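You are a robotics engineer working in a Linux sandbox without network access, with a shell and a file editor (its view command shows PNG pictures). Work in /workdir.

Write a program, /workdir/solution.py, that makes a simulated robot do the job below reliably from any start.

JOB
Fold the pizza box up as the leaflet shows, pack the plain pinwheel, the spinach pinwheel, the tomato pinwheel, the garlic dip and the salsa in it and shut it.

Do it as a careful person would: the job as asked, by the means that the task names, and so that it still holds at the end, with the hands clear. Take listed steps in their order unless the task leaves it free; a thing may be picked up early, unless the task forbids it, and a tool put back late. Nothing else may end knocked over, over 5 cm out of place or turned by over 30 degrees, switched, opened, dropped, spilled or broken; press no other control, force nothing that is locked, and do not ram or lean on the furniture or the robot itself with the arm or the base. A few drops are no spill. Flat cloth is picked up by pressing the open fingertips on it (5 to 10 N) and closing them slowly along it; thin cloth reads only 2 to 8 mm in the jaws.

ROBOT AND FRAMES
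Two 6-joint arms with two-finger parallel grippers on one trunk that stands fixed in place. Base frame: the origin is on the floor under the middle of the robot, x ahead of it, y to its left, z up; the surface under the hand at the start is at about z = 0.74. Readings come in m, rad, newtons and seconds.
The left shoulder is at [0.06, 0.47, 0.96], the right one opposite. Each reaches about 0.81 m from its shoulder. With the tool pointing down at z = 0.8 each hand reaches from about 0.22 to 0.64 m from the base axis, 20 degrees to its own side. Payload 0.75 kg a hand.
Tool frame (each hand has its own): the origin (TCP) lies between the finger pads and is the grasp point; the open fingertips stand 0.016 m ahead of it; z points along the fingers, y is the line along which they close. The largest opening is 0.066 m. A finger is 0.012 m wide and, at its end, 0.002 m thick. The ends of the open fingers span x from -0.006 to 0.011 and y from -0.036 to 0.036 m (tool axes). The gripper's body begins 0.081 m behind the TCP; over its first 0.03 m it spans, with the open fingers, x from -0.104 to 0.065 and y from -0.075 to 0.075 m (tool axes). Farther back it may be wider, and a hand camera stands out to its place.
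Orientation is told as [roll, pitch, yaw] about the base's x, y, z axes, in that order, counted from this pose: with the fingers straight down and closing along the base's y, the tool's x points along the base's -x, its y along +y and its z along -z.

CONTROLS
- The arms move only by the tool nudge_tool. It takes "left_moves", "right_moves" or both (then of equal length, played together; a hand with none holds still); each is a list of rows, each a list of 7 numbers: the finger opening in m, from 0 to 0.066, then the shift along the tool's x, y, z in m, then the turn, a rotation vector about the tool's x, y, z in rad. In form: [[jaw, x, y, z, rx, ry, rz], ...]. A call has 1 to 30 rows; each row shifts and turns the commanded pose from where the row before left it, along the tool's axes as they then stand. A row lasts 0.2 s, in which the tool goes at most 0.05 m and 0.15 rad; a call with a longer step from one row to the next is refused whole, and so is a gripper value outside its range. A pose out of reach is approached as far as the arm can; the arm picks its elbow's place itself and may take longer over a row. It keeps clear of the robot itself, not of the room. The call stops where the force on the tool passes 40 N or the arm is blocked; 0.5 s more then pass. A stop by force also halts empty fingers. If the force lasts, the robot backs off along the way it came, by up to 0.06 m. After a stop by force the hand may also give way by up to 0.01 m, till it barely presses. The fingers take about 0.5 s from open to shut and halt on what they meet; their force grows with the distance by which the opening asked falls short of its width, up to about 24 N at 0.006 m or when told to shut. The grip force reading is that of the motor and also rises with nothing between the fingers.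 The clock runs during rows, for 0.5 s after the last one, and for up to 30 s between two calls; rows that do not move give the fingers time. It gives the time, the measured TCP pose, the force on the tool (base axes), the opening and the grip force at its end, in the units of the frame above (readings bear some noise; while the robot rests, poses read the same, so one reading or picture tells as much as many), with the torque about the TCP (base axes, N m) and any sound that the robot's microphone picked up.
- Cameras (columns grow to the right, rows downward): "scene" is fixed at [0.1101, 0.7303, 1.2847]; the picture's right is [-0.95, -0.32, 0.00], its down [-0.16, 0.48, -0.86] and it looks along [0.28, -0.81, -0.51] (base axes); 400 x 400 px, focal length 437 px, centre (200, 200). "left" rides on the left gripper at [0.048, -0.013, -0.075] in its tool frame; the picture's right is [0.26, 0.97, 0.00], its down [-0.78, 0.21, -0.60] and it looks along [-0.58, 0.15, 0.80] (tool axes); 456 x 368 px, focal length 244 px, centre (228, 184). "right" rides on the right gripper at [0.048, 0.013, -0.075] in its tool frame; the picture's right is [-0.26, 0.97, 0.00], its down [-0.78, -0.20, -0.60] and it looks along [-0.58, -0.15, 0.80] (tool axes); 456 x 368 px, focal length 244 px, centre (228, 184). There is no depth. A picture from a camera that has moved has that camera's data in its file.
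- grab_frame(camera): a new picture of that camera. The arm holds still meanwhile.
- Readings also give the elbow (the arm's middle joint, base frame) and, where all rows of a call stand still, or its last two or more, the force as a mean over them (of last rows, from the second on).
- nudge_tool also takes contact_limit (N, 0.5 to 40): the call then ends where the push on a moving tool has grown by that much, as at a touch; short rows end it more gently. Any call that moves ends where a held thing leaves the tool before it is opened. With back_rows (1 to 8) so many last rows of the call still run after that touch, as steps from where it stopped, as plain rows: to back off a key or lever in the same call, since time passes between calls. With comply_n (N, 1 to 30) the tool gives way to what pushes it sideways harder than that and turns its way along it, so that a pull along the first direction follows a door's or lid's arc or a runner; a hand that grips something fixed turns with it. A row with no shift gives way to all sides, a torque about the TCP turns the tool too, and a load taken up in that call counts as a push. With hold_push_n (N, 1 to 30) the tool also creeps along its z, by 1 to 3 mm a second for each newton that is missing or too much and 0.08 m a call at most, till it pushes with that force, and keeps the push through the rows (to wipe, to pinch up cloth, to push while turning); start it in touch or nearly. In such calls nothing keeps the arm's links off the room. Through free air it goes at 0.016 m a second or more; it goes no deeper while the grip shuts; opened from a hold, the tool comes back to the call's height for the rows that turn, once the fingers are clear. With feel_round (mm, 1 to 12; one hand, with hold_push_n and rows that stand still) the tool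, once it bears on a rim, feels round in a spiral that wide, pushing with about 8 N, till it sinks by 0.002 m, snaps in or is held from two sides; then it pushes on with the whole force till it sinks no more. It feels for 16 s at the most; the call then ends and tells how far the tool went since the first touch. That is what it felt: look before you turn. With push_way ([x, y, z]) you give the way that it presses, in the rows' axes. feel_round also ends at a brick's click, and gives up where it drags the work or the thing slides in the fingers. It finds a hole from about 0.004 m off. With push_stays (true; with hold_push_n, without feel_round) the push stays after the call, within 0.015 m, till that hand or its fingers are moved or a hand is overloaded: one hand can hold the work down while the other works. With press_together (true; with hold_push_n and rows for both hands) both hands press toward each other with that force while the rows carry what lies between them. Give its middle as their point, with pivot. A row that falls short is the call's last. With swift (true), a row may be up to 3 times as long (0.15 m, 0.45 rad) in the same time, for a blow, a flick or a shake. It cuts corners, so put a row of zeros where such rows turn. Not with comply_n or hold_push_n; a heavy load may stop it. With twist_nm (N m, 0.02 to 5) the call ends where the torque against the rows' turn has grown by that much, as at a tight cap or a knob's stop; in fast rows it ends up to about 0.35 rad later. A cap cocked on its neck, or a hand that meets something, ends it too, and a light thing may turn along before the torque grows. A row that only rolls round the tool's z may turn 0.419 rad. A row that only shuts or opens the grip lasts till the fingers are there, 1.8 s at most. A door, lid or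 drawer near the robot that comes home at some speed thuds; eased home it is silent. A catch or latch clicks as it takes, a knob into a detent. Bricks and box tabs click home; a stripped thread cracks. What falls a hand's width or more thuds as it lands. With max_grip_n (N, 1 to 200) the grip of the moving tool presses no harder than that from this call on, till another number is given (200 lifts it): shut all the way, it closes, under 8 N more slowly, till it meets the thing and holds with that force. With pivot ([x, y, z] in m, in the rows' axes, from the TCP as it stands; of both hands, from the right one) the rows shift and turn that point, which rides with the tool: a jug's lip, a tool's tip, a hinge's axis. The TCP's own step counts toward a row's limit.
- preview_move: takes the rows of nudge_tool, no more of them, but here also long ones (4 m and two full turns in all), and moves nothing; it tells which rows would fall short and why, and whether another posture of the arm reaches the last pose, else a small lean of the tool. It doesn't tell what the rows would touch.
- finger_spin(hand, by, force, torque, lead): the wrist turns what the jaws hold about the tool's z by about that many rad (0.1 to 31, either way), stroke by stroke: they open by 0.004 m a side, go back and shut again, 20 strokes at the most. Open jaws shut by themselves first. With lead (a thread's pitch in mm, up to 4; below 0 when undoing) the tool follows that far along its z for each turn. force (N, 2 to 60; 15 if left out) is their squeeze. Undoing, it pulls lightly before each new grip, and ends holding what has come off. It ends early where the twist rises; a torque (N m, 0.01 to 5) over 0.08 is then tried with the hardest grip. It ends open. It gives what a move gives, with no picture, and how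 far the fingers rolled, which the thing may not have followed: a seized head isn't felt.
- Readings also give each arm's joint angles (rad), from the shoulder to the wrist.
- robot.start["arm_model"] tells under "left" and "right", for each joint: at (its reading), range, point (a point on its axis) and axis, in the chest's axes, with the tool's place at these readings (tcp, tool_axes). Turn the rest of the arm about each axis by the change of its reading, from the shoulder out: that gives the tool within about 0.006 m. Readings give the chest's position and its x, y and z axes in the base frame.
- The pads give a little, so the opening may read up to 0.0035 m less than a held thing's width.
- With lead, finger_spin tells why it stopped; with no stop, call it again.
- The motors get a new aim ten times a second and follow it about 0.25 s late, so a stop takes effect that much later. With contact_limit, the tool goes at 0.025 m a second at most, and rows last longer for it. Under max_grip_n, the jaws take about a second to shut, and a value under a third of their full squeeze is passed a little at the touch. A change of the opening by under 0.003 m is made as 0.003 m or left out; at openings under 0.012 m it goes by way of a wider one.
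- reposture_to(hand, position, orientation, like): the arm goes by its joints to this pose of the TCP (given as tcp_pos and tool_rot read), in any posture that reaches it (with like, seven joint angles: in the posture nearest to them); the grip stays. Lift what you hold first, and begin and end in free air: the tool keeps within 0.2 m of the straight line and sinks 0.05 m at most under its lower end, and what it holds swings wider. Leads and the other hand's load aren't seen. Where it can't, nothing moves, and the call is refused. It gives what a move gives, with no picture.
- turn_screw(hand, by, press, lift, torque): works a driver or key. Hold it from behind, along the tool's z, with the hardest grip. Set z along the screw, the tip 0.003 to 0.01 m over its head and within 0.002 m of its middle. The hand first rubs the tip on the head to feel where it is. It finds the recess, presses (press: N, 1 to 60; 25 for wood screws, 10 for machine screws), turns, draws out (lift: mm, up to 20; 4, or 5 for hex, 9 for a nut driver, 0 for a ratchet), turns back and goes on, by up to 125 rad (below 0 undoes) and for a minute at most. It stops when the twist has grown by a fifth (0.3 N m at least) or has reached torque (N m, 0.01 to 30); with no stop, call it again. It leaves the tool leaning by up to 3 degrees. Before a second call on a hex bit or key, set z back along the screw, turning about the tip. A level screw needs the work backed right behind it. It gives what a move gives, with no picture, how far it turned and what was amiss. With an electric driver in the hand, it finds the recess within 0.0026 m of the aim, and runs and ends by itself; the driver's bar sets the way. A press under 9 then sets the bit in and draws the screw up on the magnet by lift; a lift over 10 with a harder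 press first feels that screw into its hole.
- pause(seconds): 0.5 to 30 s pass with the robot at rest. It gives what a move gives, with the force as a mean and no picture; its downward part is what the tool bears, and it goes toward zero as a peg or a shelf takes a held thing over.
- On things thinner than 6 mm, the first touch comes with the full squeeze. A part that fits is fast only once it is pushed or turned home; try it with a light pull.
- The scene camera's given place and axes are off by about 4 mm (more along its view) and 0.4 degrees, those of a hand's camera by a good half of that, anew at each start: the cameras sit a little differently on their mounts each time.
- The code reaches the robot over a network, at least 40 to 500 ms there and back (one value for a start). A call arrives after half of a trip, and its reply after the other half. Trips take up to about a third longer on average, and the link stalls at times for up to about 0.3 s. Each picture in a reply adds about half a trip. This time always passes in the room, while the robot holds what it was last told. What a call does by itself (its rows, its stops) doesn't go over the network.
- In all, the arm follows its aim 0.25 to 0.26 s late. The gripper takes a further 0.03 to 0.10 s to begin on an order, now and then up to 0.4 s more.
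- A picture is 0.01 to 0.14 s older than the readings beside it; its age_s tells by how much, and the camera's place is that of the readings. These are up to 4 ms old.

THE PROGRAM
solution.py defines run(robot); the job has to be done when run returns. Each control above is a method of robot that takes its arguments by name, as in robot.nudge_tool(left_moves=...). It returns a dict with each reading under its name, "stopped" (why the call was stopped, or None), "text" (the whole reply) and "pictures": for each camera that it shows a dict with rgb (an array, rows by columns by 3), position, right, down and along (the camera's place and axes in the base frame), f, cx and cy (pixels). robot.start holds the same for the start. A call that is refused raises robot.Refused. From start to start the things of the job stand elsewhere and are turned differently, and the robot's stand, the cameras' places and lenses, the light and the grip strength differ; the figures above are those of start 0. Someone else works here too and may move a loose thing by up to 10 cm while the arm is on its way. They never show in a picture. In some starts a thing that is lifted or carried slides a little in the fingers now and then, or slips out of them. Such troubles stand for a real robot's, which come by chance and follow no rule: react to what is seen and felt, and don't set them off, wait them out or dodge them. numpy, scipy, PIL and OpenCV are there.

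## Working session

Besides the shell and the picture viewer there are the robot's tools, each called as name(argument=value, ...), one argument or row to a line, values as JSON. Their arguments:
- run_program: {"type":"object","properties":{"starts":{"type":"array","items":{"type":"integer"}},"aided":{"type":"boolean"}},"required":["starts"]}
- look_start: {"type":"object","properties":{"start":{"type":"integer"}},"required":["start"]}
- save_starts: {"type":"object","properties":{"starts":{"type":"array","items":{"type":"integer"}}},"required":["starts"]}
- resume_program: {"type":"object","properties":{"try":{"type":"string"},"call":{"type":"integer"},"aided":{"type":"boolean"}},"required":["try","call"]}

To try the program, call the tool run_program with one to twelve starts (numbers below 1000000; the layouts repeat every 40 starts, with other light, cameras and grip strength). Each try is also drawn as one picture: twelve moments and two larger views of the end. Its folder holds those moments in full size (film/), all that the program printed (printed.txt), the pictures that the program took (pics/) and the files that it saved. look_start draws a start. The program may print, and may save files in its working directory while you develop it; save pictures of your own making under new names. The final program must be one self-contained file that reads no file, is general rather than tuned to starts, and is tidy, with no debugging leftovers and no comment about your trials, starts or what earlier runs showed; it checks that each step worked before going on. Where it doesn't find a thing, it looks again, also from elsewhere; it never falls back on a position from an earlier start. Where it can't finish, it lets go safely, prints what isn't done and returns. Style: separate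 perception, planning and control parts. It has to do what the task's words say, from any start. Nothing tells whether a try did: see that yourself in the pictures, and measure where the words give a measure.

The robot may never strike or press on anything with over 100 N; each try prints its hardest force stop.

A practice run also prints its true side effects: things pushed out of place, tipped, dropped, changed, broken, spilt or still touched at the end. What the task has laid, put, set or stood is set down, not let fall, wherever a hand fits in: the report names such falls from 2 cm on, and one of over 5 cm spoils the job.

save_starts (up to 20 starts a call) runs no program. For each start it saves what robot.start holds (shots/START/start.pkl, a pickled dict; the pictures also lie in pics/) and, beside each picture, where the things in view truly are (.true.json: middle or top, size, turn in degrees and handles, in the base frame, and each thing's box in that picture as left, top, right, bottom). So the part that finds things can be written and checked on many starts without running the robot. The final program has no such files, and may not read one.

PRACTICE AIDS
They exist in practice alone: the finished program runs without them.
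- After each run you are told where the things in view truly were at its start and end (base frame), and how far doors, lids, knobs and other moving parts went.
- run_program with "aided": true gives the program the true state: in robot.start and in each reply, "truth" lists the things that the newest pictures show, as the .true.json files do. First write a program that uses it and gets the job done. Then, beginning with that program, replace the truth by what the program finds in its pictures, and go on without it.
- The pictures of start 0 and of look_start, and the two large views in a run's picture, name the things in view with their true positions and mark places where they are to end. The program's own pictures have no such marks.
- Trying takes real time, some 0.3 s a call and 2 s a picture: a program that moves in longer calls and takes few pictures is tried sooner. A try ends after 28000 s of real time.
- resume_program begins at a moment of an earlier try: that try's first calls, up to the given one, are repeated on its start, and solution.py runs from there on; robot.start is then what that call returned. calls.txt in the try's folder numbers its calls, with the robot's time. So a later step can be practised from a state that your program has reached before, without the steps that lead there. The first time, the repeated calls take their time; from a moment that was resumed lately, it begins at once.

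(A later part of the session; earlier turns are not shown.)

```bash
cd /workdir && ls && wc -l src/*.py dev/*.py
```

```text
__pycache__
dev
pics
runs
shots
solution.py
src
start0
tmp
   235 src/a_model.py
   515 src/b_see.py
   255 src/c_plan.py
   191 src/c_plan2.py
    95 src/c_plan3.py
   164 src/d_arm.py
   117 src/e_work.py
   231 src/f_job.py
    24 dev/bias.py
   101 dev/ctl.py
    20 dev/e1.py
    29 dev/e10.py
    32 dev/e11.py
    19 dev/e2.py
    23 dev/e3.py
    26 dev/e4.py
    27 dev/e5.py
    24 dev/e6.py
    33 dev/e7.py
    27 dev/e8.py
    27 dev/e9.py
     4 dev/ed.py
    12 dev/f1.py
    27 dev/f2.py
    25 dev/f3.py
    10 dev/f4.py
    19 dev/f5.py
    12 dev/f6.py
    14 dev/f7.py
     7 dev/f8.py
    91 dev/flatfit.py
    19 dev/g1.py
     9 dev/h1.py
    11 dev/h2.py
     9 dev/h3.py
    19 dev/h4.py
    13 dev/h5.py
     9 dev/h6.py
    40 dev/h7.py
   131 dev/harness.py
    45 dev/kin.py
    43 dev/lib.py
     9 dev/mk.py
    12 dev/mont.py
     6 dev/moves.py
    24 dev/outl.py
   127 dev/p.py
    14 dev/shots.py
    18 dev/show.py
    13 dev/two.py
  3007 total
```

```bash
cd /workdir && cat src/a_model.py && cat dev/h7.py && cat dev/harness.py dev/mk.py
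```

```text
"""Fold a pizza box from its flat blank, pack five things in it and shut it.

Parts of this file: models (arm, gripper, box), perception, control, planning, and the job.
Poses are 4 x 4 matrices in metres; a hand's pose is that of the point midway between its
fingertips. Places on the box are given in millimetres and angles in degrees.
"""
import itertools
import re
from collections import namedtuple
from contextlib import contextmanager
from functools import partial

import cv2
import numpy as np
from scipy.sparse.csgraph import dijkstra
from scipy.spatial.transform import Rotation

# ======================================================================================
# MODELS
# ======================================================================================

MM = 0.001
TABLE = 0.74
X, Y, Z = np.eye(3)


def pose(rotation=np.eye(3), position=(0, 0, 0)):
    T = np.zeros((4, 4))
    T[:3, :3], T[:3, 3], T[3, 3] = rotation, position, 1
    return T


def shift(x=0.0, y=0.0, z=0.0):
    """A translation given in millimetres."""
    return pose(position=(x * MM, y * MM, z * MM))


def spin(vector):
    """The rotation matrix of a rotation vector."""
    return cv2.Rodrigues(np.asarray(vector, float))[0]


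def turn(axis, degrees):
    return pose(spin(axis * np.radians(degrees)))


def rotation_vector(R):
    return Rotation.from_matrix(R[:3, :3]).as_rotvec()


def inverse(T):
    return pose(T[:3, :3].T, -T[:3, :3].T @ T[:3, 3])


def apply(T, points):
    return np.asarray(points) @ T[:3, :3].T + T[:3, 3]


def blend(A, B, k):
    return pose(A[:3, :3] @ spin(k * rotation_vector(A[:3, :3].T @ B[:3, :3])),
                A[:3, 3] + k * (B[:3, 3] - A[:3, 3]))


def steps(first, last, most):
    """Values from just after `first` to `last`, at most `most` apart."""
    return np.linspace(first, last, max(1, int(np.ceil(abs(last - first) / most))) + 1)[1:]


# ---- the arms ------------------------------------------------------------------------

SIGN = {"left": -1, "right": 1}
OTHER = {"left": "right", "right": "left"}
SHOULDER = {"left": np.array([0.06, 0.47, 0.96]), "right": np.array([0.06, -0.47, 0.96])}
UPPER_ARM, FOREARM, HAND = np.array([0.05955, 0.0, 0.3]), 0.3, 0.2157
JOINT_RANGE = np.array([[-3.05, -1.815, 0.035, -3.05, -1.83, -3.05], [3.05, 1.222, 3.107, 3.05, 2.2, 3.05]])
WRIST_TO_TOOL = np.array([[0, 0, 1], [0, 1, 0], [-1, 0, 0.0]])
DOWN = pose(np.diag([-1.0, 1.0, -1.0]))
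TIP_TO_TCP = shift(z=-16)
OPEN = 66.0


def read_pose(reply, hand):
    """A hand's pose as the robot reads it."""
    turned = Rotation.from_euler("xyz", reply[hand + "_tool_rot"]).as_matrix()
    return pose(turned, reply[hand + "_tcp_pos"]) @ DOWN @ inverse(TIP_TO_TCP)


def arm_chain(hand, q):
    """The hand's pose, the joints' axes and a point on each axis."""
    s, shoulder = SIGN[hand], SHOULDER[hand]
    waist = spin(Z * s * q[0])
    elbow = shoulder + waist @ spin(Y * q[1]) @ UPPER_ARM
    fore = waist @ spin(Y * (q[1] + q[2] - np.pi / 2))
    wrist = elbow + fore[:, 0] * FOREARM
    rolled = fore @ spin(X * s * q[3])
    last = rolled @ spin(Y * q[4]) @ spin(X * s * q[5])
    axes = np.array([s * Z, waist[:, 1], waist[:, 1], s * fore[:, 0], rolled[:, 1], s * last[:, 0]])
    points = np.array([shoulder, shoulder, elbow, elbow, wrist, wrist])
    return pose(last @ WRIST_TO_TOOL, wrist + last[:, 0] * HAND), axes, points


def arm_joints(hand, T, like=None):
    """The joint angles for a hand pose, elbow up; None if it is too far.
    With `like`, the wrist takes the posture nearest to those angles."""
    s = SIGN[hand]
    w = T[:3, 3] - T[:3, 2] * HAND - SHOULDER[hand]
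    upper, far = np.linalg.norm(UPPER_ARM), np.linalg.norm(w)
    if not 0.02 < far < upper + FOREARM - 1e-4:
        return None
    yaw, bend = np.arctan2(w[1], w[0]), np.arctan2(UPPER_ARM[0], UPPER_ARM[2])
    lift = np.arccos((upper ** 2 + far ** 2 - FOREARM ** 2) / (2 * upper * far))
    q1 = np.pi / 2 - np.arcsin(w[2] / far) - lift - bend
    q2 = np.pi + bend - np.arccos((upper ** 2 + FOREARM ** 2 - far ** 2) / (2 * upper * FOREARM))
    M = (spin(Z * yaw) @ spin(Y * (q1 + q2 - np.pi / 2))).T @ T[:3, :3] @ WRIST_TO_TOOL.T
    q = np.array([s * yaw, q1, q2, s * np.arctan2(M[1, 0], -M[2, 0]),
                  np.arccos(np.clip(M[0, 0], -1, 1)), s * np.arctan2(M[0, 1], M[0, 2])])
    if like is None:
        return q
    both = [like + (p - like + np.pi) % (2 * np.pi) - np.pi for p in (q, other_wrist(q))]
    return min(both, key=lambda p: np.abs(p - like).sum())


def other_wrist(q):
    """The same hand pose with the forearm rolled half a turn."""
    return (q * [1, 1, 1, 1, -1, 1] + [0, 0, 0, np.pi, 0, np.pi] + np.pi) % (2 * np.pi) - np.pi


def joint_margin(q):
    return min((q - JOINT_RANGE[0]).min(), (JOINT_RANGE[1] - q).min())


def gravity_torques(hand, q):
    T, axes, points = arm_chain(hand, q)
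    torque = np.zeros(6)
    for mass, centre, joints in ((0.8, (points[1] + points[2]) / 2, 2), (0.6, (points[2] + points[4]) / 2, 4),
                                 (0.8, points[4] + T[:3, 2] * 0.08, 6)):
        lever = centre - points[:joints]
        torque[:joints] += 9.81 * mass * (axes[:joints, 1] * lever[:, 0] - axes[:joints, 0] * lever[:, 1])
    return torque


# ---- the box -------------------------------------------------------------------------
# The blank's own frame lies in the middle of the floor, halfway through the card:
# u points to the far side, v to the front wall.

CARD = 2.6
SIDES = {"far": 1, "near": -1}


class Panel:
    """A stiff piece of the blank. Its frame sits on its crease: x runs out over the panel,
    y along the crease, and z out of the face that ends up inside the box."""

    def __init__(self, parent, crease, heading, outline):
        self.parent = parent
        self.flat = shift(*crease) @ turn(Z, heading)
        self.outline = apply(inverse(self.flat), np.c_[outline, np.zeros(len(outline))] * MM)
        x, y = self.outline[:, 0], self.outline[:, 1]
        if (x * np.roll(y, -1) - y * np.roll(x, -1)).sum() < 0:
            self.outline = self.outline[::-1]
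        self.length = x.max() / MM


def _panels():
    def both(half):
        return half + [(-u, v) for u, v in half[::-1]]

    panels = {
        "floor": Panel(None, (0, 0), 0, both([(96.5, -101.6), (96.5, 101.6)])),
        "front wall": Panel("floor", (0, 101.6), 90, both([(98, 101.6), (98, 150.5)])),
        "wall top": Panel("front wall", (0, 150.5), 90, both([(96, 150.5), (96, 157.4)])),
        "inner wall": Panel("wall top", (0, 157.4), 90, both(
            [(94.5, 157.4), (92, 203), (71, 203), (68, 206), (37, 206), (34, 203)])),
        "back wall": Panel("floor", (0, -101.6), -90, both([(96.5, -101.6), (96.5, -150.8)])),
        "lid": Panel("back wall", (0, -150.8), -90, both([(92.2, -150.8), (92.2, -343.5)])),
        "flap": Panel("lid", (0, -343.5), -90, both([(86, -343.5), (75, -383.5)])),
    }
    for side, s in SIDES.items():
        def sided(points):
            return [(s * u, v) for u, v in points]

        panels[side + " side"] = Panel("floor", (s * 96.5, 0), 90 - 90 * s, sided(
            [(96.5, -98.2), (145.5, -98.2), (145.5, 98.2), (96.5, 98.2)]))
        panels[side + " front ear"] = Panel(side + " side", (s * 122, 98.2), 90, sided(
            [(100, 98.2), (143.5, 98.2), (143.5, 138), (134, 156.4), (100, 156.4)]))
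        panels[side + " back ear"] = Panel(side + " side", (s * 122, -98.2), -90, sided(
            [(100, -98.2), (143.5, -98.2), (143.5, -138), (134, -156.4), (100, -156.4)]))
        panels[side + " wing"] = Panel("lid", (s * 92.2, -250), 90 - 90 * s, sided(
            [(92.2, -157), (103.5, -161.5), (114, -171.5), (122.3, -185), (131.1, -201), (131.1, -322), (92.2, -337)]))
    return panels


PANELS = _panels()
CREASES = list(PANELS)[1:]
HINGES = {name: inverse(PANELS[PANELS[name].parent].flat) @ PANELS[name].flat for name in CREASES}


def lineage(name):
    """A panel and the panels that carry it."""
    return [name] + lineage(PANELS[name].parent) if name else []


class Box:
    """The place of the box's floor and the angles of its creases."""

    def __init__(self, floor, angles):
        self.floor, self.angles, self._frames = floor, dict(angles), {"floor": floor}

    def bent(self, angles):
        return Box(self.floor, {**self.angles, **angles})

    def placed(self, floor):
        return Box(floor, self.angles)

    def frame(self, name):
        if name not in self._frames:
            self._frames[name] = self.crease(name) @ turn(Y, -self.angles[name])
        return self._frames[name]

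    def frames(self):
        return {name: self.frame(name) for name in PANELS}

    def crease(self, name):
        """The frame that a panel would have if it lay flat with the one that carries it."""
        return self.frame(PANELS[name].parent) @ HINGES[name]


def on_table(x, y, yaw):
    return pose(spin(Z * yaw), (x, y, TABLE + CARD * MM / 2))


# ---- the other things ----------------------------------------------------------------

LEAFLET_LEAN, LEAFLET = turn(Y, 28.6), np.array([0, 415, 301])
TRAY = np.array([270, 170, 12])
def roll_over(along, flip, skew, box):
    crease, (wall0, top0, inner0) = box.crease("front wall"), (box.angles[name] for name in ROLLED)
    def place(x,z,rise,jaw,lean,push):
        return Step(at_crease(crease, x, along, z, rise, flip, lean, offset=jaw / 2), jaw, push)
    def at(wall, curl, out=37.0, away=0.0):
        bent=max(inner0+min(13,(curl-top0-inner0)/2),curl-95)
        inner = inverse(crease) @ box.bent({"front wall": wall, "wall top": curl-bent, "inner wall": bent}).frame("inner wall")
        heading = wall + curl
        x, _, z = apply(inner, np.array([out, 0, -CARD / 2 - away - np.interp(heading, (90, 150), (7, 1))]) * MM) / MM
        rise = np.interp(heading, (60, 140, 180, 205, 230), (48, 55, 65, 78, 90))
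        behind = np.interp(heading, (120, 190, 220), (14, 7, 2.5)) + 49 * np.cos(np.radians(wall))
        jaw = np.clip((behind - x) / np.sin(np.radians(rise)), 4, OPEN)
        newtons = 0 if away else min(2.5 * (wall - wall0) / (92 - wall0)+0.2*(curl-top0-inner0),7)
        level = np.interp(heading, (200, 225), (1, 0))
        return place(x,z,rise,jaw,skew * np.interp(heading, (60, 200), (0.3, 1)),pushing(crease[:3, :3] @ inner[:3, 2] * newtons * [level, level, 1], flip * jaw / 2 * level))
    def stand(curl): return np.interp(curl,(55,80,105,125),(92 if inner0<15 else 87,86,86,89))
    c0=top0+inner0; bow=max(20,c0+10)
    rising = [at(wall, c0 + (bow - c0) * (wall - wall0) / (stand(bow) - wall0)) for wall in steps(wall0, stand(bow), 6)]
    curling = [at(stand(c), c) for c in steps(bow, 135, 6)]
    sink=[place(-36,z,90,38,skew,down(n,flip*19)) for z,n in ((16,5),(10,5),(5,4),(3.5,4))]
    shut=[place(2-j,3.5,90,j,skew,down(2,flip*j/2)) for j in steps(38,9,4)]
    return Plan("left", "inner wall", at(wall0, c0).pose, box.bent(ROLLED),
                near=[at(wall0, c0, 80, 12), at(wall0, c0, 48, 12), at(wall0, c0, 37, 4)] + rising, work=curling, sink=sink, shut=shut,
                leave=[Step(shut[-1].pose), Step(shut[-1].pose, 30), Step(shut[-1].pose @ shift(z=-75))])
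def run(robot):
    W=begin(robot,Job); QUIET[0]=True; TALK[0]=True; LIMIT[0]=SPY.t+400; ONLY[:]=["FW","WT","IW","FS","FFE"]
    try:
        print(W.room.choose(Action([partial(roll_over,15,-1,27)],rolling_over().holds),W.box)[0])
        with W.doing(Action([partial(roll_over,a,-1,s) for a,s in((15,15),(15,27),(25,27))],rolling_over().holds),4,dict.fromkeys(ROLLED,1.5),{"front wall": 50, "wall top": 55, "inner wall": 45}) as (A,plan):
            W.lead(A,plan['near']); TALK[0]=False; A.insist(plan['work'][:-5],14); TALK[0]=True; A.insist(plan['work'][-5:]+plan['sink'],14)
            for s in plan['shut']: W.lead(A,[s])
            A.grip(); rep('grip',A); A.wait(2); rep('wait',A)
            T=A.aim; c=W.box.crease('front wall')@shift(-5,0,4)
            for a in (-5,-10,-15,0):
                if A.width<11: break
                A.move(c@turn(Y,-a)@inverse(c)@T); rep('turn %d'%a,A)
        snap(); W.park(W.left); W.check(W.right,list(ROLLED)); rep('after',W.right); snap()
        checkpoint('c',W)
    except (Trouble,Enough) as t: print('TROUBLE',repr(t))
    finally: savelog()


# ---- dev harness
import pickle,base64,time
np.set_printoptions(precision=1,suppress=True,linewidth=170)
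LOG=[]; LIMIT=[1800]
class Enough(Exception): pass
def tname(n): return 'pizza box '+n.replace('far ','left ').replace('near ','right ').replace('wing','lid wing').replace('flap','lid flap')
SHORT={n:''.join(w[0] for w in n.split()).upper() for n in CREASES}; SHORT.update({'far wing':'FWi','near wing':'NWi','flap':'FL'})
class Spy:
    def __init__(s,robot,n=0):
        s.robot,s.start,s.Refused,s.n=robot,robot.start,robot.Refused,n; s.truth={}; s.seen=[]; s.note(robot.start)
    def note(s,r):
        if r.get('truth') is not None:
            s.seen=[t['name'] for t in r['truth']]
            for t in r['truth']: s.truth[t['name']]=t
        s.t=r.get('t',getattr(s,'t',0))
        for k in r:
            if 'reach' in k or 'sound' in k or 'hear' in k or 'short' in k: print('   !!',s.n,k[:40],str(r[k])[:80])
        if r.get('stopped'): print('   STOP',s.n,r['stopped'][:120])
    def __getattr__(s,k):
        def f(**kw):
            if s.t>LIMIT[0]: raise Enough()
            r=getattr(s.robot,k)(**kw); s.n+=1; s.note(r); return r
        return f
def true_box(spy,old):
    ang={n:spy.truth[tname(n)]['now'] if tname(n) in spy.seen else old.angles[n] for n in CREASES}
    B=Box(np.eye(4),ang); P=[];Q=[]
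    if 'pizza box' in spy.seen: P.append([0,0,0]);Q.append(spy.truth['pizza box']['centre'])
    F=B.frames()
    for n in CREASES:
        if tname(n) in spy.seen and all(tname(m) in spy.seen for m in lineage(n)[1:-1]) and 'ear' not in n and 'wing' not in n:
            P.append(F[n][:3,3]);Q.append(spy.truth[tname(n)]['pivot'])
    if not P: return Box(old.floor,ang)
    P,Q=np.array(P,float),np.array(Q); T=old.floor.copy(); b=spy.truth['pizza box']
    flat='pizza box' in spy.seen and b['tilt']==0 and b['centre'][2]<.7425
    if 'pizza box' in spy.seen:
        y=np.radians(b['yaw']+180)
        if flat or abs(np.angle(np.exp(1j*(y-np.arctan2(T[1,0],T[0,0])))))>.05: T[:3,:3]=spin(Z*y)
    R=Rotation.align_vectors(np.r_[Q-Q.mean(0),T[:3,:3].T*.02],np.r_[P-P.mean(0),np.eye(3)*.02])[0].as_matrix()
    if flat: R=spin(Z*np.arctan2(R[1,0],R[0,0]))
    T=pose(R,Q.mean(0)-R@P.mean(0))
    if flat: T[2,3]=TABLE+CARD*MM/2
    return Box(T,ang)
ONLY=[]
def describe(B):
    e=Rotation.from_matrix(B.floor[:3,:3]).as_euler('xyz',degrees=True); p=B.floor[:3,3]*1e3
    return '[%.0f %.0f %.1fd'%(p[0],p[1],e[2])+(' z%.0f r%.0f p%.0f'%(p[2]-741.3,e[0],e[1]) if abs(e[:2]).max()>.5 or p[2]>743 else '')+'] '+' '.join('%s=%.0f'%(SHORT[n],a) for n,a in B.angles.items() if abs(a)>=2 and (not ONLY or SHORT[n] in ONLY))
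def tips(A,B):
    T=inverse(B.floor)@A.pose
    return ' '.join('(%.0f %.0f %.1f)'%tuple(apply(T,[0,sg*A.width/2*MM,0])*1e3+[0,0,1.3]) for sg in((-1,1) if A.width>4 else (0,)))
TRUE=[Box(on_table(.35,-.15,0),{n:0 for n in CREASES})]
def truth():
    if SPY.truth: TRUE[0]=true_box(SPY,TRUE[0])
    return TRUE[0]
def rep(tag,A):
    B=truth()
    print(SPY.n,tag,A.hand[0],'w%.1f g%.0f'%(A.width,A.squeeze),tips(A,B if SPY.truth else A.tracker.box),describe(B) if SPY.truth else ''); return B
def snap(cam='scene',tag=''):
    LOG.append(dict(kind='shot',tag=tag,cam=cam,pic=SPY.grab_frame(camera=cam)['pictures'][cam]))
def checkpoint(name,W):
    W.right.wait(.5)
    st=dict(n=SPY.n,truth=SPY.truth,true=TRUE[0],tracker={k:v for k,v in W.tracker.__dict__.items() if k not in('last','free_views')},things=W.room.things,
            W={k:v for k,v in W.__dict__.items() if k not in('tracker','arms','left','right','room','view')},
            arms={h:{k:v for k,v in a.__dict__.items() if k not in('robot','tracker','reply')} for h,a in W.arms.items()})
    pickle.dump(plain(st),open(f'cp_{name}.pkl','wb')); print('checkpoint',name,SPY.n,'t=%.0f'%SPY.t)
def plain(o):
    if isinstance(o,Box): return ('Box',o.floor,o.angles)
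    if isinstance(o,dict): return {k:plain(v) for k,v in o.items()}
    return o
def unplain(o):
    if isinstance(o,tuple) and len(o)==3 and isinstance(o[0],str) and o[0]=='Box': return Box(*o[1:])
    if isinstance(o,dict): return {k:unplain(v) for k,v in o.items()}
    return o
def begin(robot,make):
    global SPY
    st=unplain(pickle.loads(base64.b64decode(RESUME))) if RESUME else None
    SPY=Spy(robot,st['n'] if st else 0)
    if st: SPY.start={**robot.start,'pictures':{h:dict(right=X,down=Y,along=Z,position=X,f=1,cx=1,cy=1,rgb=np.zeros((2,2,3))) for h in SIGN}}
    W=make(SPY)
    if st:
        SPY.truth={**st['truth'],**SPY.truth}; TRUE[0]=st['true']
        W.tracker.__dict__.update(st['tracker']); W.room.things=st['things']; W.__dict__.update(st['W'])
        for h,a in W.arms.items(): a.__dict__.update(st['arms'][h])
    return W
def savelog(): pickle.dump(LOG,open('log.pkl','wb'))
_play=Arm._play
def play(s,rows,**o):
    if not rows: return True
    m=min(joint_margin(r[0]) for r in rows)
    if m<.02: print('   LIMIT',np.degrees(min((r[0] for r in rows),key=joint_margin)))
    ok=_play(s,rows,**o); LOG.append(dict(kind='move',hand=s.hand,n=SPY.n,q=s.q,aim=s.aim_q,heading=s.heading,trim=s.trim.copy(),push=s.push,rows=len(rows),err=(s.pose-s.aim)[:3,3]*1e3,f=s.reply[s.hand+'_force'])); return ok
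Arm._play=play
_sight=Tracker.sight
def sight(s,*a): SPY.shot=a; return _sight(s,*a)
Tracker.sight=sight
_correct=Tracker.correct
QUIET=[False]
def correct(s,si,search=0.):
    x,P=s.state.copy(),s.covariance.copy(); t=time.process_time(); v=_correct(s,si,search); t=time.process_time()-t; B=truth(); E=s._box(s.last.state)
    d=inverse(B.floor)@E.floor
    bad=' '.join('%s=%.0f%+.0f~%.0f'%(SHORT[n],B.angles[n],E.angles[n]-B.angles[n],s.doubt(s.bends([n]))) for n in CREASES if abs(E.angles[n]-B.angles[n])>2.5)
    tag='%s %s%s m%.0f s%.1f z%.0f'%(si.hand[0],v[:4],'*' if search else '',s.last.matched,s.last.stray,s.last.surprise)+(' err %.0f %.0f %.1fd %s'%(*(E.floor-B.floor)[:2,3]*1e3,np.degrees(np.arctan2(d[1,0],d[0,0])),bad) if SPY.truth else ' '+describe(E))
    if not QUIET[0] or v!=FITS: print(SPY.n,'  #%d'%sum(l['kind']=='shot' for l in LOG),tag)
    LOG.append(dict(kind='shot',tag=tag,cam=si.hand,args=SPY.shot[:4],pic=dict(rgb=SPY.shot[4]),x=x,P=P.astype('f8'),search=search,fit=s.last.state.copy(),white=s.white[si.hand],mount=s.mount[si.hand],lens=s.lens[si.hand],floor=B.floor,angles=B.angles,n=SPY.n,cpu=t,
                    truth={n:SPY.truth[n] for n in SPY.seen if 'pizza' not in n}))
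    return v
Tracker.correct=correct
TALK=[True]
def lead(arm,way,**o):
    ok=arm.follow(way,**o)
    if TALK[0] and way: rep('   .',arm)
    if not ok: raise Trouble(f"the {arm.hand} hand was stopped")
Hands.lead=staticmethod(lead)
_doing=Hands.doing
def doing(s,action,slip,creases,or_else=()):
    sp,o,h=s.room.choose(action,s.box)
    def nm(o): return o and o.func.__name__+str([tuple(a) if isinstance(a,Grasp) else a.func.__name__ if isinstance(a,partial) else a for a in o.args if not isinstance(a,np.ndarray)]).replace("'","").replace('right, ','')
    print(SPY.n,'==',nm(o),nm(h) or '','spare %.0f t=%.0f'%(sp,SPY.t),describe(truth()) if SPY.truth and not TALK[0] else ''); return _doing(s,action,slip,creases,or_else)
Hands.doing=doing
_insist=Arm.insist
def insist(s,way,most):
    f=s.follow
    def follow(w,**o):
        r=f(w,**o); TALK[0] and rep('   i e%s F%s'%(str((s.aim-s.pose)[:3,3]*1e3),str(s.push[0])),s); return r
    s.follow=follow
    try: return _insist(s,way,most)
    finally: del s.follow
Arm.insist=insist
_print=print; OUT=open('out.txt','w')
def print(*a): _print(*a,file=OUT,flush=True)
import sys,glob,base64,pickle,py_compile
# mk.py exp.py [run checkpoint]
src=''.join(open(f).read() for f in sorted(glob.glob('/workdir/src/*.py')))
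res=''
if len(sys.argv)>2:
    d=glob.glob(f'/workdir/runs/{int(sys.argv[2].split("_")[0]):03d}_start{sys.argv[2].split("_")[1] if "_" in sys.argv[2] else "*"}')[0]
    b=open(f'{d}/cp_{sys.argv[3]}.pkl','rb').read(); res=base64.b64encode(b).decode(); print('resume',d.split('/')[-1],pickle.loads(b)['n'])
open('/workdir/solution.py','w').write(src+open('/workdir/dev/harness.py').read()+f'RESUME="{res}"\n'+''.join(open('/workdir/dev/'+f+'.py').read() for f in sys.argv[1].split('+')))
py_compile.compile('/workdir/solution.py',doraise=True)
```

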